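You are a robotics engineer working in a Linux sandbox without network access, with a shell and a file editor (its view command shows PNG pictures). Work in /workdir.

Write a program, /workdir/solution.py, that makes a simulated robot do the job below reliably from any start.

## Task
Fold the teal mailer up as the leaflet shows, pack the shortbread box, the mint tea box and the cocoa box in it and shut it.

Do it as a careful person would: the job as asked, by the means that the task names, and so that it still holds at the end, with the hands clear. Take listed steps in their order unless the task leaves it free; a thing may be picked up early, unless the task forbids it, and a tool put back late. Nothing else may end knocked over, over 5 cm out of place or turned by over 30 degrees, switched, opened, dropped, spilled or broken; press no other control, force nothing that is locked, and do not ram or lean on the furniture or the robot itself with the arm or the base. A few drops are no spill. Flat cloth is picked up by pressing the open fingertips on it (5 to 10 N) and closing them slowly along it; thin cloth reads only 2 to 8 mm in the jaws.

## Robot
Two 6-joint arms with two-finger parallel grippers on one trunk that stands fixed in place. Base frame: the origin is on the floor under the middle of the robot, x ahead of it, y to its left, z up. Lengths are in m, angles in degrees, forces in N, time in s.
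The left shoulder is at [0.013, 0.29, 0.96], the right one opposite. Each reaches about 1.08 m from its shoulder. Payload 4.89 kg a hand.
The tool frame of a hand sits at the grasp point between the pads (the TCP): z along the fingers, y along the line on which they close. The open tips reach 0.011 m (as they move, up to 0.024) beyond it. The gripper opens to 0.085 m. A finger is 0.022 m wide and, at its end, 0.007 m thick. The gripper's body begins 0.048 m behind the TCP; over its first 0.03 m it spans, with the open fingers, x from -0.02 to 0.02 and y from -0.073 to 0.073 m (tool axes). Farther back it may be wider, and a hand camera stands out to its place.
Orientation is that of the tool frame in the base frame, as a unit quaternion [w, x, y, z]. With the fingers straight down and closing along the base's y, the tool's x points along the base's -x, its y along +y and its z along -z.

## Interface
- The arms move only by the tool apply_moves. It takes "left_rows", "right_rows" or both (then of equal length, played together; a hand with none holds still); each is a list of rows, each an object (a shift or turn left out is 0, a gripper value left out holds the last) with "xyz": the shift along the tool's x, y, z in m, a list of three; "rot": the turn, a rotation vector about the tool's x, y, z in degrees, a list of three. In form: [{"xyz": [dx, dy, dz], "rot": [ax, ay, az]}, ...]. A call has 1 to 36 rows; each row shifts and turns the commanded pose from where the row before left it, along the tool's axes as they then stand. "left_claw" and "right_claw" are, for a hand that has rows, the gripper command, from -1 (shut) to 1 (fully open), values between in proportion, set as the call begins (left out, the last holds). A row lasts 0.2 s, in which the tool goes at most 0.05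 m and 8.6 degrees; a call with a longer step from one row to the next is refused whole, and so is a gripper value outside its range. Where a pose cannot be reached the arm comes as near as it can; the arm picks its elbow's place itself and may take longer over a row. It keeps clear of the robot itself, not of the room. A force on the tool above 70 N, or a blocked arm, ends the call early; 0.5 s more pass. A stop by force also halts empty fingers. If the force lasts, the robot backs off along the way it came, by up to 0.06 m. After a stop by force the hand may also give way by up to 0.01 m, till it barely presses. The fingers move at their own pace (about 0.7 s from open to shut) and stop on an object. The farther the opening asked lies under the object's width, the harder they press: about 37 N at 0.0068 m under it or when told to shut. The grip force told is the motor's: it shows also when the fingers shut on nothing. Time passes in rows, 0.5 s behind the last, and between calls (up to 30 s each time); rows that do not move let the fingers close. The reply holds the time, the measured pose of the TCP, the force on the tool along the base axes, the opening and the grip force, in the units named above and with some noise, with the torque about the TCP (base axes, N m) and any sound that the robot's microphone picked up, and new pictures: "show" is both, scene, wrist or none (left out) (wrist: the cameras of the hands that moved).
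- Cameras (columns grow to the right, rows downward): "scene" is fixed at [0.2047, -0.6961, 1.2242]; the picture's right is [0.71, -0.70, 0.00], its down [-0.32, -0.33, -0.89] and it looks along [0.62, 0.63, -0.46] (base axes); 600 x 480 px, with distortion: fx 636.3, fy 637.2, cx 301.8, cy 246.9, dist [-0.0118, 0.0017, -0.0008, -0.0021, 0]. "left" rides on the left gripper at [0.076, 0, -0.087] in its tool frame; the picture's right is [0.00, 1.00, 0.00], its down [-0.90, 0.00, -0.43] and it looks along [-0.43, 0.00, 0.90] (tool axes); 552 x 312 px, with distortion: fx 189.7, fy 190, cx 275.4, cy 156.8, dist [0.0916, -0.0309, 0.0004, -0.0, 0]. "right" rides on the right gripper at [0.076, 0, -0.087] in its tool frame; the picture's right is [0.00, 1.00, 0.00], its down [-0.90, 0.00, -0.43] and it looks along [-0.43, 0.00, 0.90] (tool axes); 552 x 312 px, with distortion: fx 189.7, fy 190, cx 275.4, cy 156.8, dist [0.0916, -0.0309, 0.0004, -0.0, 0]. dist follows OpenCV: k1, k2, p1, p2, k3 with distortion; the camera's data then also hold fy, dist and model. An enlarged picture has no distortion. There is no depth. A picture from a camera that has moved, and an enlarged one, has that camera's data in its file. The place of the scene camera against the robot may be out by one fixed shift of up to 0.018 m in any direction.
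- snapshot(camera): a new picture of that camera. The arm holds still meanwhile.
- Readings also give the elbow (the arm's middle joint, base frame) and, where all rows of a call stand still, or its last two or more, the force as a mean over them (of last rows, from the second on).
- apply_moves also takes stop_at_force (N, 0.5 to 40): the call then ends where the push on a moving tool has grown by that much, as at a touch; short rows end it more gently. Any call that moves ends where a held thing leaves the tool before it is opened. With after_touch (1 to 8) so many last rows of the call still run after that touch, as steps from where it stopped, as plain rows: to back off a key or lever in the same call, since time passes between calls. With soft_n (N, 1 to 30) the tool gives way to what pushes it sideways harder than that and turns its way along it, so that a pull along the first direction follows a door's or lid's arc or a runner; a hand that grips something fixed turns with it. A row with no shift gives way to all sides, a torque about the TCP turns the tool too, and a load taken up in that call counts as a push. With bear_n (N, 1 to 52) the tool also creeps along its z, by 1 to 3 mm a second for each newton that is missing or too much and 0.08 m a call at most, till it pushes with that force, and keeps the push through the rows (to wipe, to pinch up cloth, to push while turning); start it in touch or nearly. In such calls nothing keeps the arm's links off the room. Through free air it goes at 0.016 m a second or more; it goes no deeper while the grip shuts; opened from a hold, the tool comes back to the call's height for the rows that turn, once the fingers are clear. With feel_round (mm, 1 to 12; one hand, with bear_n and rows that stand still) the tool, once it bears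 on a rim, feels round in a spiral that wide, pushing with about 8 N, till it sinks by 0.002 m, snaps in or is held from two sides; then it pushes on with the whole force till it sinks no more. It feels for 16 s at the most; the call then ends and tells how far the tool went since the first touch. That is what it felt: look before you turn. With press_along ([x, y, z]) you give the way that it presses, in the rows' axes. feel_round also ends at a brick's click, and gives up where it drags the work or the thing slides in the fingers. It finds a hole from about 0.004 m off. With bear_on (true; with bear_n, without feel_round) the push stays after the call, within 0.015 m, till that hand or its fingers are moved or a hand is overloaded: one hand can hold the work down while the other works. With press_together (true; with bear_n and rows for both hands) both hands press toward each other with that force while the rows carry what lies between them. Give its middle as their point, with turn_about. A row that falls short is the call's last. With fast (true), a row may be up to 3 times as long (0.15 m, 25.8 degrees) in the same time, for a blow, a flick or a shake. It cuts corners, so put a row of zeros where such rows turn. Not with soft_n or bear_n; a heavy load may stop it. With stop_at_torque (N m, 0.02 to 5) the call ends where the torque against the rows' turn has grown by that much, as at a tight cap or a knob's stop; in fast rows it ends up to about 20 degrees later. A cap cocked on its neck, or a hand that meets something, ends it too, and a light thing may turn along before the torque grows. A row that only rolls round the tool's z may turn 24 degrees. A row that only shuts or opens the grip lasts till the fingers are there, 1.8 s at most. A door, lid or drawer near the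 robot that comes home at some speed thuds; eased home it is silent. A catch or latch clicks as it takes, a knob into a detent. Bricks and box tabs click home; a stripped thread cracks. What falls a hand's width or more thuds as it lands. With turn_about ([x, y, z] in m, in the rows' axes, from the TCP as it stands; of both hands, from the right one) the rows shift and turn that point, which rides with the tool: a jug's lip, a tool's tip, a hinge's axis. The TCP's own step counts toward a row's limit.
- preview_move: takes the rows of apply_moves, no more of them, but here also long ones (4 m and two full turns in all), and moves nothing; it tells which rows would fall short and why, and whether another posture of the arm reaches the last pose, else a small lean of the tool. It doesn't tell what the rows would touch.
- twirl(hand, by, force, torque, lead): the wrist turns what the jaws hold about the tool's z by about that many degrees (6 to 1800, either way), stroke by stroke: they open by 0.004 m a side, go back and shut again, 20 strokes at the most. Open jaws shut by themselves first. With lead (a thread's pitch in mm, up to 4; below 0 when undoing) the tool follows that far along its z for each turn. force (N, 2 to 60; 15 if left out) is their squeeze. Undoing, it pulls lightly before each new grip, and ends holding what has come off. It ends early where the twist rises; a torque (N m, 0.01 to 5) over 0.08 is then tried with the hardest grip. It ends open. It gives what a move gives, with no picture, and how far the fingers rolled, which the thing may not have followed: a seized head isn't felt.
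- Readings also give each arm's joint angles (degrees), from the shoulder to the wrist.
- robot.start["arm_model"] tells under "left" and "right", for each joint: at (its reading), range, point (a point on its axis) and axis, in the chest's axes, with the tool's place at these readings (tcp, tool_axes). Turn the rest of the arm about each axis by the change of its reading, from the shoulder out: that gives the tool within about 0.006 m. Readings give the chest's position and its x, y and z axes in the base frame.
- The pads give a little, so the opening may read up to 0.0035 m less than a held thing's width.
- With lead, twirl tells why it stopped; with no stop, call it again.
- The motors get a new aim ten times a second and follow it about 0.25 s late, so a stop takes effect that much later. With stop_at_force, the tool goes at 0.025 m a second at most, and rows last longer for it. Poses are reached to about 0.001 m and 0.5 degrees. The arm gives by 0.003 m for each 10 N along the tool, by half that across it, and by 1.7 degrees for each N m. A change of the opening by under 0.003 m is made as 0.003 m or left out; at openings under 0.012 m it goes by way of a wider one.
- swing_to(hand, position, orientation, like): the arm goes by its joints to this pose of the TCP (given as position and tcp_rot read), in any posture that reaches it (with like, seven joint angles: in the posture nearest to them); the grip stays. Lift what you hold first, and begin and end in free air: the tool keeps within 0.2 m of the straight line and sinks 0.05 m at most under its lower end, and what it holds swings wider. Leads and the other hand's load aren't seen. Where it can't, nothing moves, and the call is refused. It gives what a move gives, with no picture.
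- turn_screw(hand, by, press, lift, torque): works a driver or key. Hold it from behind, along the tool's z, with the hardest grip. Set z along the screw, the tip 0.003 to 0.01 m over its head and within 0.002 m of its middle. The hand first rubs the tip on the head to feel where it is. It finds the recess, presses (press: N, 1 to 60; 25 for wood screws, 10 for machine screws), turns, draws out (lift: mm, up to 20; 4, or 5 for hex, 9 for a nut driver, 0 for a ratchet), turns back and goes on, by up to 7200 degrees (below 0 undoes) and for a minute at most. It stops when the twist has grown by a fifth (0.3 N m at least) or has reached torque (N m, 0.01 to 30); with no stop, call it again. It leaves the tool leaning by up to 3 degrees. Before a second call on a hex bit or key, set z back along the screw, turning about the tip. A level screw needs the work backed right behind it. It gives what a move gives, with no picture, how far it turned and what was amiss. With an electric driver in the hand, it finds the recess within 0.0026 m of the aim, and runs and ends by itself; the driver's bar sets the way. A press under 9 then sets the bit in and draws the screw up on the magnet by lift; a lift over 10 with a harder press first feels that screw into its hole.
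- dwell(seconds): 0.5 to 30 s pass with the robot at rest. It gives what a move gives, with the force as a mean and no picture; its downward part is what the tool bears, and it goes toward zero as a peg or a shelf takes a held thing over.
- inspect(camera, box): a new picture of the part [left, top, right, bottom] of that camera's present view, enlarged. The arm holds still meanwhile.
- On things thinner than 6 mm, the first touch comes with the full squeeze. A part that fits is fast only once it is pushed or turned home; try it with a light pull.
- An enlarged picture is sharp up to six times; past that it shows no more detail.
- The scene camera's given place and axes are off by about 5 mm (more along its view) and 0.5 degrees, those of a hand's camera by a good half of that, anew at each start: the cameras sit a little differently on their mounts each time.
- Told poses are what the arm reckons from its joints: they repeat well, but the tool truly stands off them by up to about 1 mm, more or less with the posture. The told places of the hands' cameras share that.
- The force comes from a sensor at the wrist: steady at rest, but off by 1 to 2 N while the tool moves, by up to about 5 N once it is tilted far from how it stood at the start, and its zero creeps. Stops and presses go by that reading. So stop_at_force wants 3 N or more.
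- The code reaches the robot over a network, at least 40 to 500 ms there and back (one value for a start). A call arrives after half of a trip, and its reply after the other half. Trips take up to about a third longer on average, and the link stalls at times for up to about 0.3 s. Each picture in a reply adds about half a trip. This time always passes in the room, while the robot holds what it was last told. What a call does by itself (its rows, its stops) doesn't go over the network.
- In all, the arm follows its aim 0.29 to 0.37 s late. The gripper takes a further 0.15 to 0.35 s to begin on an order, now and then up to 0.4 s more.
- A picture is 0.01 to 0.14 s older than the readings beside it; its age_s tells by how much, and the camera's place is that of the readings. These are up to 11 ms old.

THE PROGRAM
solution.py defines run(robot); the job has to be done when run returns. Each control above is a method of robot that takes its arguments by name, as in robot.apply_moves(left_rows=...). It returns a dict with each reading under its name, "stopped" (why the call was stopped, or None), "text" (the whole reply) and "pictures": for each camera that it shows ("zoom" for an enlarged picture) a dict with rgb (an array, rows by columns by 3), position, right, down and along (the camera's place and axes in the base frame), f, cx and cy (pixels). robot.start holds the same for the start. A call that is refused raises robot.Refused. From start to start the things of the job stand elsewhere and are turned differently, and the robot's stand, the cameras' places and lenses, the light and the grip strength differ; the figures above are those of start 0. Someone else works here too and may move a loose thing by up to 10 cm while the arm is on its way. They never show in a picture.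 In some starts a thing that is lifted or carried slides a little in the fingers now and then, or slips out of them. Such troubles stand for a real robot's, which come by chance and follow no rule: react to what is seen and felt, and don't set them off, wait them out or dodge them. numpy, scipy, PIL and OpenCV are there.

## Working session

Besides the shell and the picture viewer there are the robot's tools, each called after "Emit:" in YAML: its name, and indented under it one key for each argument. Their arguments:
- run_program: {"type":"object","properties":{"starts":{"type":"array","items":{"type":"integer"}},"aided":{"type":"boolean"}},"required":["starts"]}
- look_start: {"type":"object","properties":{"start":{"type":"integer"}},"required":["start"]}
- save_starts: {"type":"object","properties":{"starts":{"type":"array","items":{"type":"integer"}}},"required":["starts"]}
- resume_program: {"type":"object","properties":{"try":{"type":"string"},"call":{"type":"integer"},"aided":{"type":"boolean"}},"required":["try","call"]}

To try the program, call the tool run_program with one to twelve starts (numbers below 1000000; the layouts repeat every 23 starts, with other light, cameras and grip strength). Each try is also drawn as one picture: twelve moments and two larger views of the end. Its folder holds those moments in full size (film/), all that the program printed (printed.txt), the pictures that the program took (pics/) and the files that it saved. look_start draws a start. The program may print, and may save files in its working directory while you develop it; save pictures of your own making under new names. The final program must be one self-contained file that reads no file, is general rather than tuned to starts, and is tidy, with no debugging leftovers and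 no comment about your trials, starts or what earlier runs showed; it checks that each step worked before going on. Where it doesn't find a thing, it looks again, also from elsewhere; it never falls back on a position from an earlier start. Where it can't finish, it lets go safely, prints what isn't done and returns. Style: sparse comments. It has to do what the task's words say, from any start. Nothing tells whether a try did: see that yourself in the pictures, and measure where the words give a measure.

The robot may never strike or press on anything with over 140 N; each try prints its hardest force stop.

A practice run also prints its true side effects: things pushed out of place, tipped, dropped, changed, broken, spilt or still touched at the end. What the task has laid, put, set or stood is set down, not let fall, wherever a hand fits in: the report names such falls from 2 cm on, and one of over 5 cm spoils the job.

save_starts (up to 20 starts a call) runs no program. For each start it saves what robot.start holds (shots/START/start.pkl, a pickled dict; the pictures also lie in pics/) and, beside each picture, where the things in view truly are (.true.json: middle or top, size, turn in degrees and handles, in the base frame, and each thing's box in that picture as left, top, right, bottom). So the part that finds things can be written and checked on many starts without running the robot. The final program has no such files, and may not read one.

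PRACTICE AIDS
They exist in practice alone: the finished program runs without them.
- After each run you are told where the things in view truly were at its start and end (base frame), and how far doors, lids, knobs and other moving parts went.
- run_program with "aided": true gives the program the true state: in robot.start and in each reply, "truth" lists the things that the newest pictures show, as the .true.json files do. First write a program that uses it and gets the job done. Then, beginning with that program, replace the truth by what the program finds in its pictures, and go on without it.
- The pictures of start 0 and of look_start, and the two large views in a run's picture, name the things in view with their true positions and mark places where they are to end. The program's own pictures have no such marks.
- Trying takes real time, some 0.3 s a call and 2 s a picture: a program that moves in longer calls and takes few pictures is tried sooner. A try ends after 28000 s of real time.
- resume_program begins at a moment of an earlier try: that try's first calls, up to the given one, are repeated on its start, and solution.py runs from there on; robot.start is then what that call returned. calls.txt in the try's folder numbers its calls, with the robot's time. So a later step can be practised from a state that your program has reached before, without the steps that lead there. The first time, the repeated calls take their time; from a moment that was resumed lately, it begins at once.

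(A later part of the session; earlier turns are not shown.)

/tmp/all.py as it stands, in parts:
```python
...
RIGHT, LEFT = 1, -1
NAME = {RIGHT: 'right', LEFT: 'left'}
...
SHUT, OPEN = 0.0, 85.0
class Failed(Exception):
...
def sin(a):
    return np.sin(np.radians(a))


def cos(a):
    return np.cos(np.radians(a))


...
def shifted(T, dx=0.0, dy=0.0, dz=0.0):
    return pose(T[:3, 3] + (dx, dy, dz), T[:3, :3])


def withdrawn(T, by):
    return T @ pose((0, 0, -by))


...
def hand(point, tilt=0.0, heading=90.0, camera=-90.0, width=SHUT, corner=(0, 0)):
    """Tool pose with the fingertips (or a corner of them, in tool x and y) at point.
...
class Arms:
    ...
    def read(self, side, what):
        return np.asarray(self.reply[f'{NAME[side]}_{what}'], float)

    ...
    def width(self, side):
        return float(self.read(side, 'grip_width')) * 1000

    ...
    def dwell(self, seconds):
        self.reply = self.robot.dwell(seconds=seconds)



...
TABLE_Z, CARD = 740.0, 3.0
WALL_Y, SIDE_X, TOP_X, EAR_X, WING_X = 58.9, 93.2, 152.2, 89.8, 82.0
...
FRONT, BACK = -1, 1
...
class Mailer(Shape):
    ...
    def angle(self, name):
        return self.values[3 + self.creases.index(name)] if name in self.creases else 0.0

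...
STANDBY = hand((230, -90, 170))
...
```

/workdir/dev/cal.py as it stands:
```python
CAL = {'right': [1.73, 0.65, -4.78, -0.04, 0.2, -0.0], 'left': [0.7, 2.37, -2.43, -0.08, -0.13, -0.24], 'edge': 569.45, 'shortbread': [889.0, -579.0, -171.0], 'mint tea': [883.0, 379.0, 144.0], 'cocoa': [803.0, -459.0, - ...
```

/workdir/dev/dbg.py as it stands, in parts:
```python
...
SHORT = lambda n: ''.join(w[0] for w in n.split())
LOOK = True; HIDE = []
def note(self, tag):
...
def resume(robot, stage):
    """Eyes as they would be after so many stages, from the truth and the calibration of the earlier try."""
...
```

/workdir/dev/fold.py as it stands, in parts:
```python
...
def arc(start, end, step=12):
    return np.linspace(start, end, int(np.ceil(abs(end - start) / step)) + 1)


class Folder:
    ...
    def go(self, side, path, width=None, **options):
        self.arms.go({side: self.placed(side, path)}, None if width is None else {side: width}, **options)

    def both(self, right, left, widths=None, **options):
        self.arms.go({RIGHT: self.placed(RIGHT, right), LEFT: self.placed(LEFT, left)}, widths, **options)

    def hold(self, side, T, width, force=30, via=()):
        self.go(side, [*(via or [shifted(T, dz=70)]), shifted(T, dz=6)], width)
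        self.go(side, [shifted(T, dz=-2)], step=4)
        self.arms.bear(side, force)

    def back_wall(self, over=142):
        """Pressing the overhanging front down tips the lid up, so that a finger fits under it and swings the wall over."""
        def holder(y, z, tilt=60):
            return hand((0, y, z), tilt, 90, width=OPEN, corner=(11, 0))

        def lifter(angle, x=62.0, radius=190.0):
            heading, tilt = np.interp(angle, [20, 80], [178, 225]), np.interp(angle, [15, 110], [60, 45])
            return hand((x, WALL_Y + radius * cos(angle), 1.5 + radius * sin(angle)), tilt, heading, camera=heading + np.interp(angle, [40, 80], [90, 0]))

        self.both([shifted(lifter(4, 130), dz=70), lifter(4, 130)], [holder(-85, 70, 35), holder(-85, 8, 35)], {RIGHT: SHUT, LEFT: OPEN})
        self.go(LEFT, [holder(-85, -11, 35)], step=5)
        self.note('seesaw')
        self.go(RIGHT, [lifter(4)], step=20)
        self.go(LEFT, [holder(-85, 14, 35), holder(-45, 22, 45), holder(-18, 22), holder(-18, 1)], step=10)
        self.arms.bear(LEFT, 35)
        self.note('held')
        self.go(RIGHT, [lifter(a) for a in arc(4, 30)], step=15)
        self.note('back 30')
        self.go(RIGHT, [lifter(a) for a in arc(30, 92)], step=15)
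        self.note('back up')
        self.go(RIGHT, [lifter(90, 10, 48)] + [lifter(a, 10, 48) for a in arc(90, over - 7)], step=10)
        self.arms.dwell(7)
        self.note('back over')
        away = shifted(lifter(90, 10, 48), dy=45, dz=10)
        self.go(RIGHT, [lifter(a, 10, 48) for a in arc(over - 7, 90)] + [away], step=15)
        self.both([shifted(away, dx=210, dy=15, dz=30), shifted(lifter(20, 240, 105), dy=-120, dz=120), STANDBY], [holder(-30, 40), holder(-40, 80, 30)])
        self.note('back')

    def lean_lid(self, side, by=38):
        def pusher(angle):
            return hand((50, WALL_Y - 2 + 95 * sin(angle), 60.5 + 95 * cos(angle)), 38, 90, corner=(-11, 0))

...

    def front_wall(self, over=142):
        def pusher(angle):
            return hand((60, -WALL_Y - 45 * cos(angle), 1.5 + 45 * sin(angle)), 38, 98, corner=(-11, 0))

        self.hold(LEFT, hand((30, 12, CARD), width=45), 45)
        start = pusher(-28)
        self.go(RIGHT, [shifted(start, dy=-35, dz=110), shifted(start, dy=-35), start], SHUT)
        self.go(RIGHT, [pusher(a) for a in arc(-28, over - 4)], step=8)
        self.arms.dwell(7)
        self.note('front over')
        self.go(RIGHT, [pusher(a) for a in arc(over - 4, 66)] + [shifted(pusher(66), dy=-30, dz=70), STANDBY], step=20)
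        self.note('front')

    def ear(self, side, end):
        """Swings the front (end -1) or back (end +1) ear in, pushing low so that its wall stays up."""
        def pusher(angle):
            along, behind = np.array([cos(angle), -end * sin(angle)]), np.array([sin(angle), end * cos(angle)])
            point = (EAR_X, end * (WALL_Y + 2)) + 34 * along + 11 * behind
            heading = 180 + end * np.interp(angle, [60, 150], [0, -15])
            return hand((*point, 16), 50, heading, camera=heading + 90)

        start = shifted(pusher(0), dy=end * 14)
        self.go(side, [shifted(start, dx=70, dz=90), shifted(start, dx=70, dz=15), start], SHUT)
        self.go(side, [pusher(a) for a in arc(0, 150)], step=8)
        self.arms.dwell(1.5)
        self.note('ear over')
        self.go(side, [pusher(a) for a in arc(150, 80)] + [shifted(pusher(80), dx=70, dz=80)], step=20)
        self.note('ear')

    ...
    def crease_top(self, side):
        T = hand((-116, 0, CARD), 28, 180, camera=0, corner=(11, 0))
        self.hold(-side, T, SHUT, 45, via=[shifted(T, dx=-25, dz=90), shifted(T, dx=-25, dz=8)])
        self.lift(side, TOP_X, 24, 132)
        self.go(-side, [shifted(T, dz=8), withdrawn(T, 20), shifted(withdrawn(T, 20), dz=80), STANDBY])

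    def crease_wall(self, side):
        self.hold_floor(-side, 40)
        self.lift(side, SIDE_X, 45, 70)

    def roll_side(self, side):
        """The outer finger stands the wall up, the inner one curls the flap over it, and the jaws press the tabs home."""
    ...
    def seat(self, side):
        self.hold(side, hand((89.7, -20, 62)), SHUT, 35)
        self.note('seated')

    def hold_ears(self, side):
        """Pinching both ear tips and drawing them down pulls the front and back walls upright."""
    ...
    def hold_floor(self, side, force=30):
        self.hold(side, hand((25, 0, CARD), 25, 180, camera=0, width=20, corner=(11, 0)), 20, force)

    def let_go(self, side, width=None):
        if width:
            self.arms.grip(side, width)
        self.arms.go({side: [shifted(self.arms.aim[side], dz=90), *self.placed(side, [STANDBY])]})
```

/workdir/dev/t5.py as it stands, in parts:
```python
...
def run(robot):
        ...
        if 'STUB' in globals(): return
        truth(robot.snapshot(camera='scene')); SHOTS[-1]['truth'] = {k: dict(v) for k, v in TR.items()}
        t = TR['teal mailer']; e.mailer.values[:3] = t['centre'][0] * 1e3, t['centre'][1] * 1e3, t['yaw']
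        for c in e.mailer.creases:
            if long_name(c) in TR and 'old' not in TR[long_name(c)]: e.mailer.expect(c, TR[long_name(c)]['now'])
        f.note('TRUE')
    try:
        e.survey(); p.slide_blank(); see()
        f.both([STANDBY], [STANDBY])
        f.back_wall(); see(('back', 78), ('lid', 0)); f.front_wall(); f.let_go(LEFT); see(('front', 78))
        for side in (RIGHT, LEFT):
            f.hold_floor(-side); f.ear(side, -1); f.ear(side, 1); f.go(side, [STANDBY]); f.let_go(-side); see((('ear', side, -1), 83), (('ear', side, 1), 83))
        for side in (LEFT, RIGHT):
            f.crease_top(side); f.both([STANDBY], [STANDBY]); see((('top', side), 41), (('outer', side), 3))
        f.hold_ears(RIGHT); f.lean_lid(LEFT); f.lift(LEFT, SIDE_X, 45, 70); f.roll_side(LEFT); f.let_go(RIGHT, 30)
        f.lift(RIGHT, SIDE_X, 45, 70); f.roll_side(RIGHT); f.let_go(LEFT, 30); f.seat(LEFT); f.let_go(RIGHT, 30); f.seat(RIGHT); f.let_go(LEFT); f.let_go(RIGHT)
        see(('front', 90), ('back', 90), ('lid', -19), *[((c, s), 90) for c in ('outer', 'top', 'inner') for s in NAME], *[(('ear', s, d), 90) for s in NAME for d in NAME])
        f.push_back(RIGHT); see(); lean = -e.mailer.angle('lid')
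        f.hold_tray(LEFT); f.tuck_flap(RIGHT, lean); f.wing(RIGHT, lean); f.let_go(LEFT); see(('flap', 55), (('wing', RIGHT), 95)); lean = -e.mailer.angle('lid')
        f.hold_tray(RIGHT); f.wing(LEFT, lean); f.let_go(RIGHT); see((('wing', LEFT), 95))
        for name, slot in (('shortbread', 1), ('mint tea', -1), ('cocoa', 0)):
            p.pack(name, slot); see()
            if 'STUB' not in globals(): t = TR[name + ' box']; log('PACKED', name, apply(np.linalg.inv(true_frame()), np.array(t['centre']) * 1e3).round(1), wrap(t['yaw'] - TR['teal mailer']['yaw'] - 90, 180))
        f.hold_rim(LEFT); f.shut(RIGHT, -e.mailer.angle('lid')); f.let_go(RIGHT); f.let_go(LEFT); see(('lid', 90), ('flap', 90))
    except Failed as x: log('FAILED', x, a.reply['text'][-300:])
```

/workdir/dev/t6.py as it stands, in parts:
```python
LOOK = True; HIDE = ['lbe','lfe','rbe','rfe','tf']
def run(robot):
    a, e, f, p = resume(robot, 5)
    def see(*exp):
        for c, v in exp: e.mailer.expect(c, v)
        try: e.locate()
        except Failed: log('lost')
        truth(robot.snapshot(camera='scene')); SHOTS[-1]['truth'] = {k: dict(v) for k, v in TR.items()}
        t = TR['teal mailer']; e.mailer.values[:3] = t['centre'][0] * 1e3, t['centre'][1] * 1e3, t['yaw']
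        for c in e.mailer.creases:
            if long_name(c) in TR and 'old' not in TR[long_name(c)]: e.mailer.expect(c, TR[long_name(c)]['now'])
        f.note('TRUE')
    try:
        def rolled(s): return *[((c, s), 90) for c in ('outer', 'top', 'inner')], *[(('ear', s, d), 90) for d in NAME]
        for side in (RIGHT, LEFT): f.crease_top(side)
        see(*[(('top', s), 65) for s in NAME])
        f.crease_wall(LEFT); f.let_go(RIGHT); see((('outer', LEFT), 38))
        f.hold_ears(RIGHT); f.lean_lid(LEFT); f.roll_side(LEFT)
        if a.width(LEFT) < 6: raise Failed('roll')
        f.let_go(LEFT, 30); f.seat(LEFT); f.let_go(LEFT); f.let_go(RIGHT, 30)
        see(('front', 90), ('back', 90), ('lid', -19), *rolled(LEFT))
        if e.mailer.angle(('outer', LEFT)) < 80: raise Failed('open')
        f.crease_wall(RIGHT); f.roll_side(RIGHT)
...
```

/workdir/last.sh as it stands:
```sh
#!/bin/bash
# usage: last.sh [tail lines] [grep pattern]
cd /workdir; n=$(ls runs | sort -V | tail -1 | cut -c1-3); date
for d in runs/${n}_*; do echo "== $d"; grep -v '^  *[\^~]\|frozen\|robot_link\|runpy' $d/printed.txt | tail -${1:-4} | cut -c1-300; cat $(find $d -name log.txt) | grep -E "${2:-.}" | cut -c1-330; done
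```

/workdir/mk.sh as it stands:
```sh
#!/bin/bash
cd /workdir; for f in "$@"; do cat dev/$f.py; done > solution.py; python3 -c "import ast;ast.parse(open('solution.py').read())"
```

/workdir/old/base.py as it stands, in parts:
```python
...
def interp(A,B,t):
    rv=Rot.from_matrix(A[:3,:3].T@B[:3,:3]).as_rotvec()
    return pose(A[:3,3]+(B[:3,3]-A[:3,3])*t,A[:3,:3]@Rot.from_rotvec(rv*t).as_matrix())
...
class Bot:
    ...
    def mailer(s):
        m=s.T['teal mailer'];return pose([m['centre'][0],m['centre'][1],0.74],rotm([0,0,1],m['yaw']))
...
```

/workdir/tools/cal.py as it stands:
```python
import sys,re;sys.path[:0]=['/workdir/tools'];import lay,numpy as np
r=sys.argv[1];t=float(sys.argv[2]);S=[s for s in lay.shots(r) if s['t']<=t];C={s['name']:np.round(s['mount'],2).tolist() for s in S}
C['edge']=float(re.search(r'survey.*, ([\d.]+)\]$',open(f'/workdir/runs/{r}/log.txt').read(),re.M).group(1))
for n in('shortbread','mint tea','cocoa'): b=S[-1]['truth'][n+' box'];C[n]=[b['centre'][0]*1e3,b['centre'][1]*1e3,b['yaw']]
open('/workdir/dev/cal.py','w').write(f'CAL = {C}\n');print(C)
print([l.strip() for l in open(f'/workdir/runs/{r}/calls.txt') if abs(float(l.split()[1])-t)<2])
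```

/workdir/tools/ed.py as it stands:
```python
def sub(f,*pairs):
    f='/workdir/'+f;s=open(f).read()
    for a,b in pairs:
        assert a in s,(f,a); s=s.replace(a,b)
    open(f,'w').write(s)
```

```bash
cd /workdir && python3 tools/cal.py 031_start5 109.7 && python3 - <<'E'
import sys;sys.path[:0]=['tools']
from ed import sub
sub('dev/fold.py',("def back_wall(self, over=142):","def back_wall(self, over=168):"),
("def front_wall(self, over=142):","def front_wall(self, over=168):"),
("38, 98, corner=(-11, 0))","38, 98, corner=(np.interp(angle, [125, 155], [-11, 11]), 0))"),
("hand((30, 12, CARD), width=45), 45)","hand((30, 16, CARD), width=45), 45)"),
("def ear(self, side, end):","def ear(self, side, end, over=168):"),
("end * (WALL_Y + 2)) + 34","end * (WALL_Y + 1)) + 34"),
("arc(0, 150)], step=8","arc(0, over)], step=8"),("arc(150, 80)]","arc(over, 80)]"))
s=open('dev/t6.py').read()
a=s.index("        for side in (RIGHT, LEFT): f.crease_top");b=s.index("        return\n")
s=s[:a]+"""        f.both([STANDBY], [STANDBY])
        f.back_wall(); see(('back', 92), ('lid', -18)); f.front_wall(); f.let_go(LEFT); see(('front', 92))
        for side in (RIGHT, LEFT):
            f.hold_floor(-side); f.ear(side, -1); f.ear(side, 1); f.go(side, [STANDBY]); f.let_go(-side); see((('ear', side, -1), 92), (('ear', side, 1), 92))
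        HIDE[:] = ['tf']
        for side in (RIGHT, LEFT):
            f.crease_top(side); see((('top', side), 65), (('outer', side), 0))
            f.crease_wall(side); f.roll_side(side)
            if not 6 < a.width(side) < 14: raise Failed('roll')
            f.let_go(side, 30); f.seat(side); f.let_go(side); f.let_go(-side); see(*rolled(side))
"""+s[b:]
s=s.replace("resume(robot, 5)","resume(robot, 0)").replace("HIDE = ['lbe','lfe','rbe','rfe','tf']","HIDE = []")
open('dev/t6.py','w').write(s)
E
./mk.sh core shape see eyes port fold shut dbg cal t6; sed -n 56,61p runs/031_start5/calls.txt
```

```text
{'right': [1.73, 0.65, -4.78, -0.04, 0.2, -0.0], 'left': [0.7, 2.37, -2.43, -0.08, -0.13, -0.24], 'edge': 569.45, 'shortbread': [889.0, -579.0, -171.0], 'mint tea': [883.0, 379.0, 144.0], 'cocoa': [803.0, -459.0, -167.0]}
['55 107.8 s snapshot', '56 108.1 s snapshot', '57 109.7 s apply_moves', '58 109.9 s snapshot', '59 110.1 s snapshot', '60 110.5 s snapshot']
56 108.1 s snapshot
57 109.7 s apply_moves
58 109.9 s snapshot
59 110.1 s snapshot
60 110.5 s snapshot
61 112.8 s apply_moves
```

Emit:
resume_program:
  try: "031_start5"
  call: 60
  aided: true

```text
start 5: the program ran to its end; ended at 325 s after 104 calls; force stops 1, the hardest at 95 N; side effects: tea mailer is still touched; tea mailer right front ear is still touched; picture: runs/036_start5/film.png
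truly, at the start (base frame, m): teal mailer middle [0.777, -0.161, 0.741], turned -2.0 degrees; shortbread box middle [0.935, -0.372, 0.755], turned -171.0 degrees; teal mailer inside top [0.777, -0.157, 0.743], turned -2.0 degrees; mint tea box middle [0.88, 0.201, 0.758], turned 144.0 degrees; cocoa box middle [0.797, -0.382, 0.757], turned -166.0 degrees; teal mailer left lid wing middle [0.679, 0.019, 0.741], turned to 0.0 degrees (shut 90.0, open 0.0); teal mailer left front ear middle [0.659, -0.245, 0.741], turned to -0.0 degrees (shut 90.0, open 0.0); teal mailer left back ear middle [0.664, -0.07, 0.741], turned to 0.0 degrees (shut 90.0, open 0.0); teal mailer tuck flap middle [0.785, 0.097, 0.741], turned to -0.0 degrees (shut 90.0, open 0.0); teal mailer lid middle [0.783, 0.014, 0.741], turned to -0.0 degrees (shut 90.0, open 0.0); teal mailer left inner wall middle [0.589, -0.155, 0.741], turned to -0.0 degrees (shut 90.0, open 0.0); teal mailer left wall top middle [0.621, -0.156, 0.741], turned to -0.0 degrees (shut 90.0, open 0.0); teal mailer left outer wall middle [0.654, -0.157, 0.741], turned to -0.0 degrees (shut 90.0, open 0.0)
truly, at the end (base frame, m): teal mailer middle [0.62, -0.035, 0.741], turned -83.0 degrees; shortbread box middle [0.889, -0.579, 0.755], turned -171.0 degrees; teal mailer inside top [0.624, -0.034, 0.743], turned -83.0 degrees; mint tea box middle [0.883, 0.379, 0.758], turned 144.0 degrees; cocoa box middle [0.803, -0.459, 0.757], turned -167.0 degrees; teal mailer right front ear middle [0.55, -0.16, 0.753], turned to -18.4 degrees (shut 90.0, open 0.0); teal mailer back wall middle [0.681, -0.027, 0.771], turned to 86.0 degrees (shut 90.0, open 0.0); teal mailer front wall middle [0.539, -0.046, 0.76], turned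 to 39.7 degrees (shut 90.0, open 0.0); teal mailer left outer wall middle [0.604, 0.087, 0.742], turned to 0.0 degrees (shut 90.0, open 0.0); teal mailer left back ear middle [0.682, 0.085, 0.769], turned to -37.3 degrees (shut 90.0, open 0.0); teal mailer lid middle [0.697, -0.025, 0.856], turned to -10.7 degrees (shut 90.0, open 0.0); teal mailer left front ear middle [0.519, 0.067, 0.752], turned to -22.2 degrees (shut 90.0, open 0.0); teal mailer right wall top middle [0.64, -0.19, 0.742], turned to 0.4 degrees (shut 90.0, open 0.0); teal mailer right outer wall middle [0.636, -0.157, 0.742], turned to 0.1 degrees (shut 90.0, open 0.0); teal mailer left wall top middle [0.6, 0.12, 0.742], turned to 0.0 degrees (shut 90.0, open 0.0); teal mailer right inner wall middle [0.645, -0.222, 0.742], turned to -0.3 degrees (shut 90.0, open 0.0)
truly, parts that move: teal mailer left lid wing turns from 90 (shut) to 0 (open) degrees: 0 at the start, 0 to 0 on the way, 0 at the end; teal mailer left front ear turns from 90 (shut) to 0 (open) degrees: -0 at the start, -47.9 to -0 on the way, -22.2 at the end; teal mailer left back ear turns from 90 (shut) to 0 (open) degrees: 0 at the start, -68.4 to 0 on the way, -37.3 at the end; teal mailer tuck flap turns from 90 (shut) to 0 (open) degrees: -0 at the start, -0 to 1.8 on the way, 1.3 at the end; teal mailer lid turns from 90 (shut) to 0 (open) degrees: -0 at the start, -26.1 to 11.5 on the way, -10.7 at the end; teal mailer left inner wall turns from 90 (shut) to 0 (open) degrees: -0 at the start, -0 to -0 on the way, -0 at the end; teal mailer left wall top turns from 90 (shut) to 0 (open) degrees: -0 at the start, -0 to -0 on the way, 0 at the end; teal mailer left outer wall turns from 90 (shut) to 0 (open) degrees: -0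 at the start, -0 to -0 on the way, 0 at the end
```

```bash
cd /workdir && ./last.sh 3 | cut -c1-200 | grep -v "^chest\|joints allow\|elbow"
```

```text
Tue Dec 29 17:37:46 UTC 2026
== runs/036_start5
 117.9 seesaw      off [ 0. -2.] 0.0 tilt 14 | | L [1. 0. 4.] 85 R [-2.  1. -2.] 0 
 125.0 held        off [ 0. -2.] 0.0 tilt 0 | bw=8 l=6 | L [-3. -1. 34.] 86 R [-0.  2. -3.] 0 
 127.5 back 30     off [ 0. -2.] 0.0 tilt 0 | bw=29 l=12 | L [-3. -1. 33.] 86 R [ 0.  1. -4.] 0 
 132.4 back up     off [ 0. -2.] 0.0 tilt 0 | bw=87 l=10 tf=2 | L [-3. -1. 34.] 86 R [-0.  3. -2.] 0 
 146.2 back over   off [ 0. -2.] 0.0 tilt 0 | bw=158 lbe=-68 l=-26 rbe=-68 | L [-2. -1. 33.] 86 R [-1.  9. 15.] 0 
 154.7 back        off [-1. -4.] 0.0 tilt 0 | bw=92 lbe=-37 l=-11 rbe=-37 | L [0. 1. 2.] 85 R [ 0.  1. -0.] 0 
 157.6 locate      [600.2, -40.5, -89.7] err [-0.8, -0.5, 0.3] bw=89/92? l=-8/-11 0.84
 157.6 TRUE        off [0. 0.] 0.0 tilt 0 | l=-11 | L [0. 1. 1.] 85 R [ 0.  0. -1.] 85 
 182.9 front over  off [2. 7.] 4.0 tilt 0 | bw=88 fw=150 lbe=-37 lfe=-40 l=-11 rbe=-37 rfe=-40 | L [-1.  2. 30.] 48 R [ -0. -11.   9.] 0 
 188.8 front       off [2. 7.] 4.0 tilt 0 | bw=88 fw=88 lbe=-37 lfe=-20 l=-11 rbe=-37 | L [-2.  3. 31.] 48 R [-0.  1. -0.] 0 
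 194.9 locate      [607.7, -42.5, -86.2] err [0.7, -0.5, -0.2] bw=86/88? l=-8/-11 fw=72/88 0.74
 194.9 TRUE        off [-0.  0.] -0.0 tilt 0 | fw=88 lfe=-20 l=-11 rfe=-20 | L [-0.  1.  0.] 85 R [-0.  0. -1.] 85 
 211.1 ear over    off [-4.  3.] -1.0 tilt 0 | bw=88 fw=86 lbe=-37 lfe=-20 l=-11 rbe=-37 rfe=-22 | L [-10.  -0.  29.] 21 R [-0.  2. -2.] 0 
 215.2 ear         off [-4.  3.] -1.0 tilt 0 | bw=88 fw=86 lbe=-37 lfe=-20 l=-11 rfe=-22 | L [-9. -0. 28.] 21 R [-1.  1. -3.] 0 
 224.8 ear over    off [-4.  3.] -1.0 tilt 0 | bw=87 fw=86 lbe=-37 lfe=-20 rbe=-37 rfe=-22 | L [-9. -0. 29.] 21 R [-1.  0. -2.] 0 
 229.9 ear         off [-4.  3.] -1.0 tilt 0 | bw=87 fw=86 lbe=-37 lfe=-20 l=-11 rbe=-37 | L [-9. -0. 29.] 21 R [-1.  1. -2.] 0 
 239.1 locate      [610.6, -38.4, -87.1] err [0.6, -0.4, -0.1] bw=85/87? l=-8/-11 fw=88/86 rfe=92/-22 rbe=92/-37? 0.78
 239.1 TRUE        off [0. 0.] -0.0 tilt 0 | fw=86 lfe=-20 l=-11 rfe=-22 | L [0. 0. 0.] 85 R [-0.  1. -2.] 85 
 257.4 ear over    off [5. 5.] 1.0 tilt 0 | bw=87 fw=86 lbe=-37 lfe=-22 l=-11 rbe=-37 rfe=-22 | L [-1.  2. -1.] 0 R [ 6. -2. 31.] 21 
 261.4 ear         off [5. 5.] 1.0 tilt 0 | bw=87 fw=86 lfe=-22 l=-11 rbe=-37 rfe=-22 | L [-0.  1. -1.] 0 R [ 6. -1. 30.] 21 
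 270.1 ear over    off [5. 5.] 1.0 tilt 0 | bw=88 fw=86 lbe=-37 lfe=-22 rbe=-37 rfe=-22 | L [-0.  1. -0.] 0 R [ 7. -1. 30.] 21 
 274.2 ear         off [5. 5.] 1.0 tilt 0 | bw=88 fw=86 lbe=-37 l=-11 rbe=-37 rfe=-22 | L [-0.  1. -1.] 0 R [ 6. -1. 30.] 21 
 283.9 locate      [615.9, -42.6, -85.7] err [0.9, 0.4, 0.3] bw=86/88? l=-8/-11 fw=87/86 rfe=-22/-22 rbe=92/-37? lfe=92/-22 lbe=92/-37? 0.87
 283.9 TRUE        off [0. 0.] -0.0 tilt 0 | fw=86 lfe=-22 l=-11 rfe=-22 | L [0. 0. 1.] 85 R [ 0.  0. -1.] 85 
 302.6 lift over   off [0. 1.] -0.0 tilt 0 | bw=88 fw=86 lbe=-37 l=-11 rbe=-37 rfe=-22 | L [ -7. -10.  44.] 0 R [ 0.  0. -1.] 0 
 307.5 lift        off [0. 1.] -0.0 tilt 0 | bw=88 fw=86 lbe=-37 l=-11 rbe=-37 rfe=-22 | L [-7. -9. 44.] 0 R [-1.  0. -1.] 0 
 315.5 locate      [616.2, -38.4, -85.4] err [0.2, -0.4, 0.6] bw=86/88? l=-8/-11 fw=87/86 rfe=-23/-22 rbe=92/-37? lfe=-22/-22 lbe=92/-37? rwt=65/0? row=-2/-0 0.75
 315.5 TRUE        off [-0.  0.] -0.0 tilt 0 | fw=86 lfe=-22 l=-11 rfe=-22 | L [0. 0. 1.] 85 R [ 0.  1. -1.] 85 
FAILED stopped in row 10 (right hand): the force on the tool passed its limit at 95 N (the readings are from after the stop); the commanded pose is now the measured one [-0.0002, 0.0001, 0.96]
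stops so far: 1, the hardest at 95 N
stopped in row 10 (right hand): the force on the tool passed its limit at 95 N (the readings are from after the stop); the commanded pose is now the measured one
```

View /workdir/runs/036_start5/film.png

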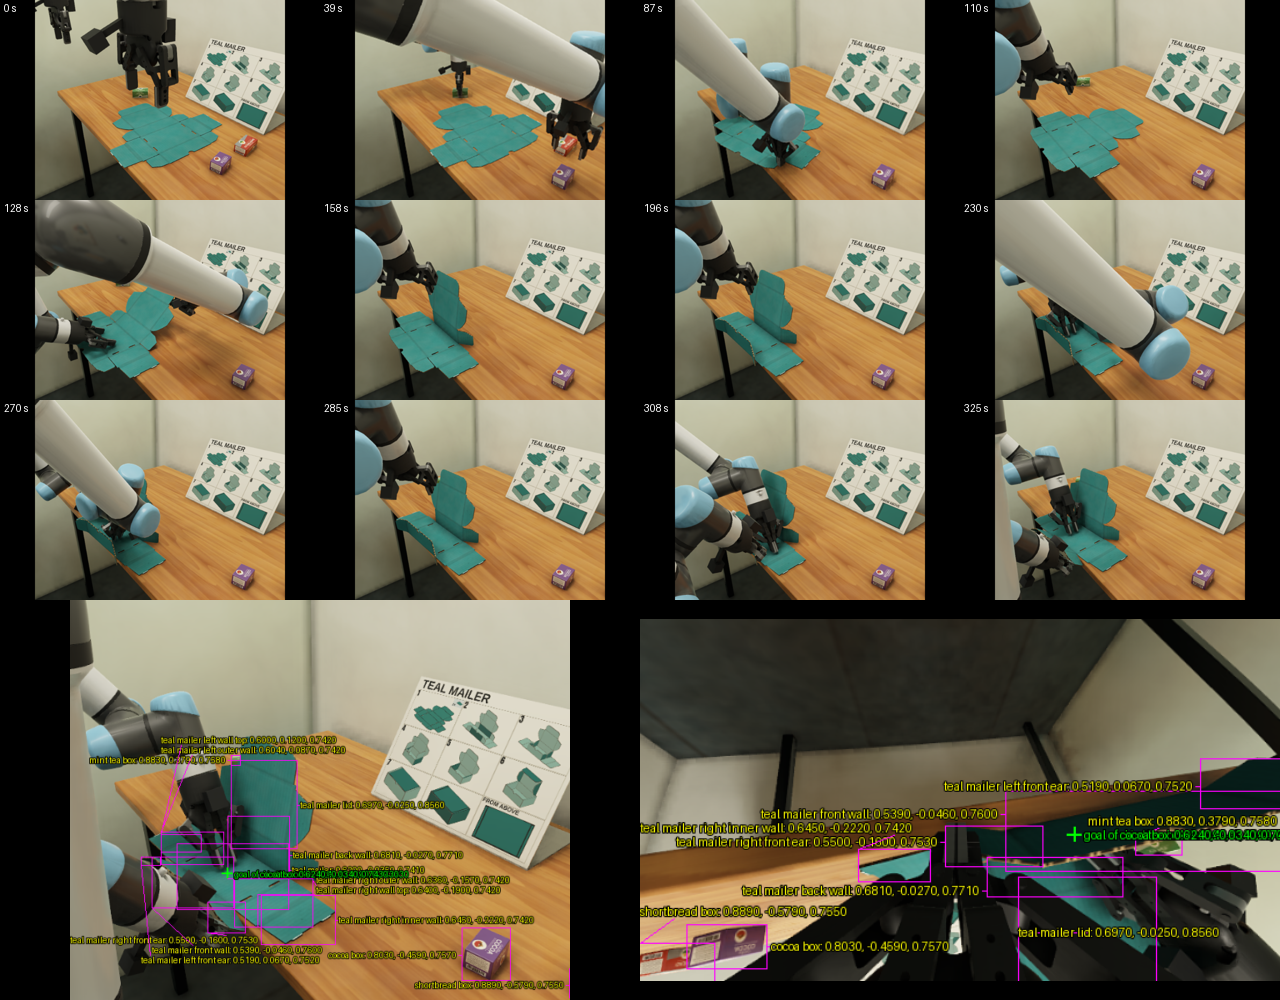

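```bash
cd /workdir && python3 - <<'E'
import sys;sys.path[:0]=['tools']
from ed import sub
sub('dev/fold.py',("def back_wall(self, over=168):","def back_wall(self, over=142):"),
("def front_wall(self, over=168):","def front_wall(self, over=142):"),
("38, 98, corner=(np.interp(angle, [125, 155], [-11, 11]), 0))","38, 98, corner=(-11, 0))"),
("hand((30, 16, CARD), width=45), 45)","hand((30, 12, CARD), width=45), 45)"),
("end * (WALL_Y + 1)) + 34","end * (WALL_Y + 2)) + 34"))
s=open('dev/t6.py').read()
s=s.replace("see(('back', 92), ('lid', -18))","see(('back', 76), ('lid', 3))").replace("see(('front', 92))","see(('front', 77))")
a=s.index("        for side in (RIGHT, LEFT):\n            f.crease_top");b=s.index("        return\n")
s=s[:a]+"""        for side in (LEFT, RIGHT):
            f.crease_top(side); see((('top', side), 65), (('outer', side), 0))
            if e.mailer.angle(('top', side)) < 50: raise Failed('top')
            f.crease_wall(side)
            if side == LEFT: f.let_go(RIGHT); see((('outer', side), 40)); f.hold_ears(RIGHT); f.lean_lid(LEFT)
            f.roll_side(side)
            if not 6 < a.width(side) < 14: raise Failed('roll')
            f.let_go(side, 30); f.note('free'); f.seat(side); f.let_go(side); f.let_go(-side, 30); see(*rolled(side), ('front', 90), ('back', 90), ('lid', -19))
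            if e.mailer.angle(('outer', side)) < 80: raise Failed('open')
"""+s[b:]
open('dev/t6.py','w').write(s)
E
./mk.sh core shape see eyes port fold shut dbg cal t6
```

```text
(no output)
```

Emit:
resume_program:
  try: "031_start5"
  call: 60
  aided: true

```text
start 5: the program ran to its end; ended at 434 s after 176 calls; force stops 0; side effects: none; picture: runs/037_start5/film.png
truly, at the start (base frame, m): teal mailer middle [0.777, -0.161, 0.741], turned -2.0 degrees; shortbread box middle [0.935, -0.372, 0.755], turned -171.0 degrees; teal mailer inside top [0.777, -0.157, 0.743], turned -2.0 degrees; mint tea box middle [0.88, 0.201, 0.758], turned 144.0 degrees; cocoa box middle [0.797, -0.382, 0.757], turned -166.0 degrees; teal mailer left lid wing middle [0.679, 0.019, 0.741], turned to 0.0 degrees (shut 90.0, open 0.0); teal mailer left front ear middle [0.659, -0.245, 0.741], turned to -0.0 degrees (shut 90.0, open 0.0); teal mailer left back ear middle [0.664, -0.07, 0.741], turned to 0.0 degrees (shut 90.0, open 0.0); teal mailer tuck flap middle [0.785, 0.097, 0.741], turned to -0.0 degrees (shut 90.0, open 0.0); teal mailer lid middle [0.783, 0.014, 0.741], turned to -0.0 degrees (shut 90.0, open 0.0); teal mailer left inner wall middle [0.589, -0.155, 0.741], turned to -0.0 degrees (shut 90.0, open 0.0); teal mailer left wall top middle [0.621, -0.156, 0.741], turned to -0.0 degrees (shut 90.0, open 0.0); teal mailer left outer wall middle [0.654, -0.157, 0.741], turned to -0.0 degrees (shut 90.0, open 0.0)
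truly, at the end (base frame, m): teal mailer middle [0.61, -0.046, 0.742], turned -89.0 degrees; shortbread box middle [0.889, -0.579, 0.755], turned -171.0 degrees; teal mailer inside top [0.614, -0.046, 0.743], turned -89.0 degrees; mint tea box middle [0.883, 0.379, 0.758], turned 144.0 degrees; cocoa box middle [0.803, -0.459, 0.757], turned -167.0 degrees; teal mailer left inner wall middle [0.608, 0.054, 0.801], turned to 65.9 degrees (shut 90.0, open 0.0); teal mailer left wall top middle [0.608, 0.083, 0.791], turned to 49.8 degrees (shut 90.0, open 0.0); teal mailer left front ear middle [0.57, 0.044, 0.774], turned to 88.8 degrees (shut 90.0, open 0.0); teal mailer right front ear middle [0.574, -0.137, 0.774], turned to 88.4 degrees (shut 90.0, open 0.0); teal mailer left lid wing middle [0.708, 0.06, 0.85], turned to 0.0 degrees (shut 90.0, open 0.0); teal mailer right lid wing middle [0.713, -0.148, 0.85], turned to 0.1 degrees (shut 90.0, open 0.0); teal mailer left outer wall middle [0.608, 0.066, 0.765], turned to 51.4 degrees (shut 90.0, open 0.0); teal mailer front wall middle [0.546, -0.047, 0.77], turned to 79.6 degrees (shut 90.0, open 0.0); teal mailer left back ear middle [0.648, 0.045, 0.774], turned to 89.8 degrees (shut 90.0, open 0.0); teal mailer right back ear middle [0.651, -0.136, 0.774], turned to 88.1 degrees (shut 90.0, open 0.0); teal mailer right outer wall middle [0.613, -0.169, 0.741], turned to -0.0 degrees (shut 90.0, open 0.0)
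truly, parts that move: teal mailer left lid wing turns from 90 (shut) to 0 (open) degrees: 0 at the start, 0 to 0 on the way, 0 at the end; teal mailer left front ear turns from 90 (shut) to 0 (open) degrees: -0 at the start, -1.4 to 163.1 on the way, 88.8 at the end; teal mailer left back ear turns from 90 (shut) to 0 (open) degrees: 0 at the start, -3.7 to 162.4 on the way, 89.8 at the end; teal mailer tuck flap turns from 90 (shut) to 0 (open) degrees: -0 at the start, -0 to 1.8 on the way, 1.2 at the end; teal mailer lid turns from 90 (shut) to 0 (open) degrees: -0 at the start, -38.6 to 11.6 on the way, -18.4 at the end; teal mailer left inner wall turns from 90 (shut) to 0 (open) degrees: -0 at the start, -0 to 121.5 on the way, 65.9 at the end; teal mailer left wall top turns from 90 (shut) to 0 (open) degrees: -0 at the start, -0 to 115.7 on the way, 49.8 at the end; teal mailer left outer wall turns from 90 (shut) to 0 (open) degrees: -0 at the start, -0 to 90.6 on the way, 51.4 at the end
```

```bash
cd /workdir && ./last.sh 3 | cut -c1-210 | grep -v "^chest\|joints allow\|elbow" | sed -n '12,200p' | sed 's/ [lr][fb]e=\(8[6-9]\|9[0-3]\)\b//g; s/tilt 0 //'; grep -n "" runs/037_start5/calls.txt | awk '{print $1,$2,$4}' | sed 's/^[0-9]*://' | awk '$2>330 && $3!="snapshot"{printf "%s:%s ",$1,$2}'
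```

```text
 187.0 front       off [1. 2.] 0.0 | bw=77 fw=79 | L [-2. -4. 31.] 48 R [0. 1. 0.] 0 
 193.1 locate      [600.7, -41.1, -89.5] err [-0.3, -0.1, 0.5] bw=75/77? l=3/1 fw=74/79 0.91
 193.1 TRUE        off [0. 0.] 0.0 | fw=79 | L [0. 0. 0.] 85 R [ 0.  0. -1.] 85 
 209.9 ear over    off [0. 0.] 0.0 | bw=77 fw=72 rfe=164 | L [-3. -5. 31.] 21 R [-0.  2. -2.] 0 
 214.0 ear         off [0. 0.] 0.0 | bw=77 fw=72 | L [-3. -4. 31.] 21 R [-1.  1. -2.] 0 
 222.6 ear over    off [0. 0.] 0.0 | bw=68 fw=72 rbe=161 | L [-3. -4. 31.] 21 R [-1. -0. -2.] 0 
 226.7 ear         off [0. 0.] 0.0 | bw=68 fw=72 | L [-2. -4. 30.] 21 R [-1.  1. -2.] 0 
 236.2 locate      [603.2, -40.2, -90.0] err [2.2, 0.8, -0.0] bw=69/68? l=0/1 fw=80/72/93/91 0.71
 236.2 TRUE        off [0. 0.] 0.0 | fw=72 | L [-1.  1.  1.] 85 R [ 0.  0. -1.] 85 
 253.8 ear over    off [0. 0.] 0.0 | bw=68 fw=71 lfe=162 | L [-1.  2. -1.] 0 R [ 2. -5. 30.] 21 
 258.8 ear         off [0. 0.] 0.0 | bw=68 fw=71 | L [-0.  2. -1.] 0 R [ 2. -4. 30.] 21 
 268.3 ear over    off [0. 0.] 0.0 | bw=69 fw=71 lbe=162 | L [-1.  1.  0.] 0 R [ 2. -4. 30.] 21 
 273.3 ear         off [0. 0.] 0.0 | bw=69 fw=71 | L [-1.  1. -1.] 0 R [ 2. -4. 30.] 21 
 283.0 locate      [601.7, -40.6, -89.5] err [0.7, 0.4, 0.5] bw=67/69? l=3/1 fw=71/71/93/91/92/92 0.7
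 283.0 locate      [601.7, -40.6, -89.5] err [0.7, 0.4, 0.5] bw=67/69? l=3/1 fw=71/71/93/91/92/92 0.7
 285.8 locate      [601.4, -40.7, -89.5] err [0.4, 0.3, 0.5] bw=67/69? l=2/1 fw=71/71?/93/91/92/92 0.92
 285.8 TRUE        off [0. 0.] 0.0 | | L [-0.  0.  0.] 85 R [-0.  0. -1.] 85 
 303.9 lift over   off [0. 1.] 0.0 | bw=69 fw=71 lbe=105 lfe=107 liw=8 lwt=116 | L [-4. -0.  2.] 0 R [ 3. -9. 46.] 0 
 308.8 lift        off [0. 1.] 0.0 | bw=69 fw=71 lbe=105 lfe=107 lwt=64 | L [0. 0. 1.] 0 R [ 3. -8. 45.] 0 
 316.8 locate      [602.5, -46.8, -89.4] err [0.5, 0.2, -0.4] bw=68/69? l=3/1 fw=71/71/93/91/92/92 lwt=67/64 low=-1/-0? 0.77
 316.8 TRUE        off [-0.  0.] -0.0 | fw=71 lwt=64 | L [-0.  1.  0.] 85 R [ 0.  1. -1.] 85 
 333.8 lift over   off [0. 1.] -1.0 | bw=69 fw=71 low=76 lwt=64 | L [-2. -1.  1.] 0 R [ 0. -5. 39.] 22 
 338.6 lift        off [0. 1.] -1.0 | bw=69 fw=71 lwt=64 | L [ 0. -1.  1.] 0 R [ 0. -5. 39.] 22 
 345.7 locate      [603.4, -46.5, -89.8] err [0.4, 0.5, 0.2] bw=67/69? l=3/1? fw=70/71/93/91/92/92 lwt=65/64 low=41/40 0.64
 345.7 locate      [603.5, -46.4, -89.8] err [0.5, 0.6, 0.2] bw=68/69? l=3/1? fw=70/71/93/91/92/92 lwt=65/64 low=41/40 0.69
 348.5 locate      [603.1, -46.8, -89.7] err [0.1, 0.2, 0.3] bw=67/69? l=2/1 fw=71/71?/93/91/92/92 lwt=65/64 low=41/40 0.86
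 348.5 TRUE        off [0. 0.] 0.0 | low=40 lwt=64 | L [0. 1. 0.] 85 R [-0.  1. -2.] 85 
 354.9 pinched     off [0. 0.] 0.0 | bw=69 fw=71 | L [1. 1. 1.] 85 R [-0.  0. -0.] 3 
 359.1 ears held   off [0. 6.] 2.0 | bw=92 fw=77 | L [ 1.  0. -0.] 85 R [ 2. -5. 25.] 3 
 368.3 lid back    off [0. 7.] 1.0 | bw=92 fw=78 l=-38 | L [ 1. -1.  3.] 0 R [ 2. -3. 24.] 3 
 370.4 lid         off [0. 7.] 1.0 | bw=92 fw=78 lwt=64 | L [1. 1. 3.] 0 R [ 3. -3. 25.] 3 
 373.7 under       off [0. 7.] 1.0 | bw=92 fw=78 low=40 lwt=64 | L [-1.  2. -0.] 50 R [ 1. -4. 25.] 3 
 378.0 up          off [0. 7.] 1.0 | liw=2 low=87 lwt=66 | L [-2.  3. -2.] 51 R [ 1. -4. 25.] 3 
 381.3 topped      off [0. 7.] 1.0 | lfe=96 liw=45 low=90 lwt=63 | L [1. 2. 5.] 51 R [ 1. -3. 24.] 3 
 392.4 low         off [0. 7.] 2.0 | fw=80 liw=110 low=89 lwt=51 | L [6. 3. 0.] 26 R [ 1. -3. 24.] 3 
 396.8 closing     off [0. 7.] 1.0 tilt 1 | fw=81 liw=121 low=90 lwt=54 | L [2. 1. 0.] 14 R [ 0. -3. 24.] 3 
 398.9 closing     off [-1.  8.] 1.0 tilt 1 | fw=82 liw=120 low=90 lwt=58 | L [2. 1. 0.] 11 R [-0. -2. 23.] 3 
 401.3 squeezed    off [-1.  8.] 1.0 tilt 1 | fw=82 liw=119 low=90 lwt=60 | L [-0.  2.  0.] 10 R [ 0. -2. 24.] 3 
 404.2 down        off [-1.  8.] 1.0 | fw=82 liw=119 low=90 lwt=61 | L [ 6. -1. 16.] 13 R [-2. -1. 24.] 3 
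 408.2 held        off [-1.  8.] 1.0 | fw=82 liw=116 low=90 lwt=64 | L [-3. -3. 20.] 10 R [-2. -0. 23.] 3 
 412.7 free        off [-1.  8.] 1.0 | bw=91 fw=82 l=-18 | L [0. 1. 1.] 30 R [-2. -1. 26.] 3 
 418.0 seated      off [-1.  8.] 1.0 | fw=82 liw=68 low=55 lwt=49 | L [ 3. -7. 34.] 0 R [-2.  1. 25.] 3 
 432.8 locate      [610.8, -45.6, -89.0] err [0.8, 0.4, 0.0] bw=77/91? l=-16/-18? fw=90/80/88/88/89/90 lwt=90/50 low=85/51 liw=90/66 0.8
 432.8 TRUE        off [0. 0.] -0.0 | fw=80 liw=66 low=51 lwt=50 | L [0. 1. 0.] 85 R [ 0.  0. -2.] 85 
FAILED open .7, 0.0, 129.0, 146.1, 69.7, -38.1]
169:331.1 170:333.8 172:338.6 174:340.1 175:343.1 176:345.7 179:348.5 184:352.8 185:354.9 187:357.3 188:359.1 190:362.2 191:365.6 192:368.3 194:370.4 196:373.7 198:378.0 200:381.3 202:383.4 203:384.8 204:386.2 205:387.8 206:390.4 207:392.4 209:395.0 210:396.8 212:398.9 214:401.3 216:404.2 218:406.3 219:408.2 221:410.3 222:412.7 224:414.9 225:416.2 226:418.0 228:420.3 229:426.5 230:427.7 231:429.3 232:432.8 
```

```bash
cd /workdir && cp dev/fold.py old/fold_pinch.py && python3 - <<'E'
import sys;sys.path[:0]=['tools']
from ed import sub
sub('dev/fold.py',("def back_wall(self, over=142):","def back_wall(self, over=169):"),
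("def front_wall(self, over=142):","def front_wall(self, over=173):"),
("""            return hand((60, -WALL_Y - 45 * cos(angle), 1.5 + 45 * sin(angle)), 38, 98, corner=(-11, 0))""",
"""            radius, corner = np.interp(angle, [135, 170], [46, 41]), np.interp(angle, [100, 135], [-11, 11])
            return hand((60, -WALL_Y - radius * cos(angle), 1.5 + radius * sin(angle)), 38, 98, corner=(corner, 0))"""),
("self.hold(LEFT, hand((30, 12, CARD), width=45), 45)","self.hold(LEFT, hand((30, 10, CARD), 12, 90, width=OPEN, corner=(11, 0)), OPEN, 48)"),
("end * (WALL_Y + 2)) + 34","end * (WALL_Y + 0.5)) + 40"),("hand((*point, 16), 50","hand((*point, 11.5), 50"),
("start = shifted(pusher(0), dy=end * 14)","start = shifted(pusher(0), dx=-8, dy=end * 48, dz=3)"),
("self.go(-side, [shifted(T, dz=8), withdrawn(T, 20), shifted(withdrawn(T, 20), dz=80), STANDBY])","self.let_go(-side)"),
("self.arms.dwell(7)","self.arms.dwell(4)"))
s=open('dev/t6.py').read()
s=s.replace("see(('back', 76), ('lid', 3))","see(('back', 92), ('lid', -11), *[(('ear', s, BACK), -37) for s in NAME])").replace("see(('front', 77))","see(('front', 92), *[(('ear', s, FRONT), -37) for s in NAME])")
s=s.replace("            if side == LEFT: f.let_go(RIGHT); see((('outer', side), 40)); f.hold_ears(RIGHT); f.lean_lid(LEFT)\n","").replace(", ('lid', -19))",")")
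s=s.replace("        HIDE[:] = ['tf']\n","        HIDE[:] = ['tf']\n        if e.mailer.angle(('ear', LEFT, FRONT)) < 70: raise Failed('ear')\n")
open('dev/t6.py','w').write(s)
E
./mk.sh core shape see eyes port fold shut dbg cal t6
```

```text
(no output)
```

Emit:
resume_program:
  try: "031_start5"
  call: 60
  aided: true

```text
start 5: the program ran to its end; ended at 511 s after 213 calls; force stops 0; side effects: none; picture: runs/038_start5/film.png
truly, at the start (base frame, m): teal mailer middle [0.777, -0.161, 0.741], turned -2.0 degrees; shortbread box middle [0.935, -0.372, 0.755], turned -171.0 degrees; teal mailer inside top [0.777, -0.157, 0.743], turned -2.0 degrees; mint tea box middle [0.88, 0.201, 0.758], turned 144.0 degrees; cocoa box middle [0.797, -0.382, 0.757], turned -166.0 degrees; teal mailer left lid wing middle [0.679, 0.019, 0.741], turned to 0.0 degrees (shut 90.0, open 0.0); teal mailer left front ear middle [0.659, -0.245, 0.741], turned to -0.0 degrees (shut 90.0, open 0.0); teal mailer left back ear middle [0.664, -0.07, 0.741], turned to 0.0 degrees (shut 90.0, open 0.0); teal mailer tuck flap middle [0.785, 0.097, 0.741], turned to -0.0 degrees (shut 90.0, open 0.0); teal mailer lid middle [0.783, 0.014, 0.741], turned to -0.0 degrees (shut 90.0, open 0.0); teal mailer left inner wall middle [0.589, -0.155, 0.741], turned to -0.0 degrees (shut 90.0, open 0.0); teal mailer left wall top middle [0.621, -0.156, 0.741], turned to -0.0 degrees (shut 90.0, open 0.0); teal mailer left outer wall middle [0.654, -0.157, 0.741], turned to -0.0 degrees (shut 90.0, open 0.0)
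truly, at the end (base frame, m): teal mailer middle [0.605, -0.041, 0.741], turned -89.0 degrees; shortbread box middle [0.889, -0.579, 0.755], turned -171.0 degrees; teal mailer inside top [0.609, -0.041, 0.743], turned -89.0 degrees; mint tea box middle [0.883, 0.379, 0.758], turned 144.0 degrees; cocoa box middle [0.803, -0.459, 0.757], turned -167.0 degrees; teal mailer left lid wing middle [0.677, 0.063, 0.858], turned to 0.0 degrees (shut 90.0, open 0.0); teal mailer right lid wing middle [0.679, -0.144, 0.858], turned to 0.1 degrees (shut 90.0, open 0.0); teal mailer right wall top middle [0.606, -0.131, 0.8], turned to 94.9 degrees (shut 90.0, open 0.0); teal mailer left wall top middle [0.604, 0.049, 0.8], turned to 94.7 degrees (shut 90.0, open 0.0); teal mailer tuck flap middle [0.696, -0.04, 0.938], turned to 1.2 degrees (shut 90.0, open 0.0); teal mailer right outer wall middle [0.606, -0.135, 0.771], turned to 89.6 degrees (shut 90.0, open 0.0); teal mailer left outer wall middle [0.604, 0.052, 0.771], turned to 89.6 degrees (shut 90.0, open 0.0); teal mailer right inner wall middle [0.606, -0.128, 0.771], turned to 85.5 degrees (shut 90.0, open 0.0); teal mailer left inner wall middle [0.604, 0.045, 0.771], turned to 84.6 degrees (shut 90.0, open 0.0); teal mailer lid middle [0.678, -0.041, 0.857], turned to -11.8 degrees (shut 90.0, open 0.0); teal mailer front wall middle [0.546, -0.042, 0.771], turned to 89.4 degrees (shut 90.0, open 0.0)
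truly, parts that move: teal mailer left lid wing turns from 90 (shut) to 0 (open) degrees: 0 at the start, 0 to 0 on the way, 0 at the end; teal mailer left front ear turns from 90 (shut) to 0 (open) degrees: -0 at the start, -74.2 to 166.5 on the way, 89.5 at the end; teal mailer left back ear turns from 90 (shut) to 0 (open) degrees: 0 at the start, -68.5 to 168.4 on the way, 89.5 at the end; teal mailer tuck flap turns from 90 (shut) to 0 (open) degrees: -0 at the start, -0 to 1.8 on the way, 1.2 at the end; teal mailer lid turns from 90 (shut) to 0 (open) degrees: -0 at the start, -26.3 to 11.6 on the way, -11.8 at the end; teal mailer left inner wall turns from 90 (shut) to 0 (open) degrees: -0 at the start, -0 to 99 on the way, 84.6 at the end; teal mailer left wall top turns from 90 (shut) to 0 (open) degrees: -0 at the start, -0 to 116.2 on the way, 94.7 at the end; teal mailer left outer wall turns from 90 (shut) to 0 (open) degrees: -0 at the start, -0 to 91 on the way, 89.6 at the end
```

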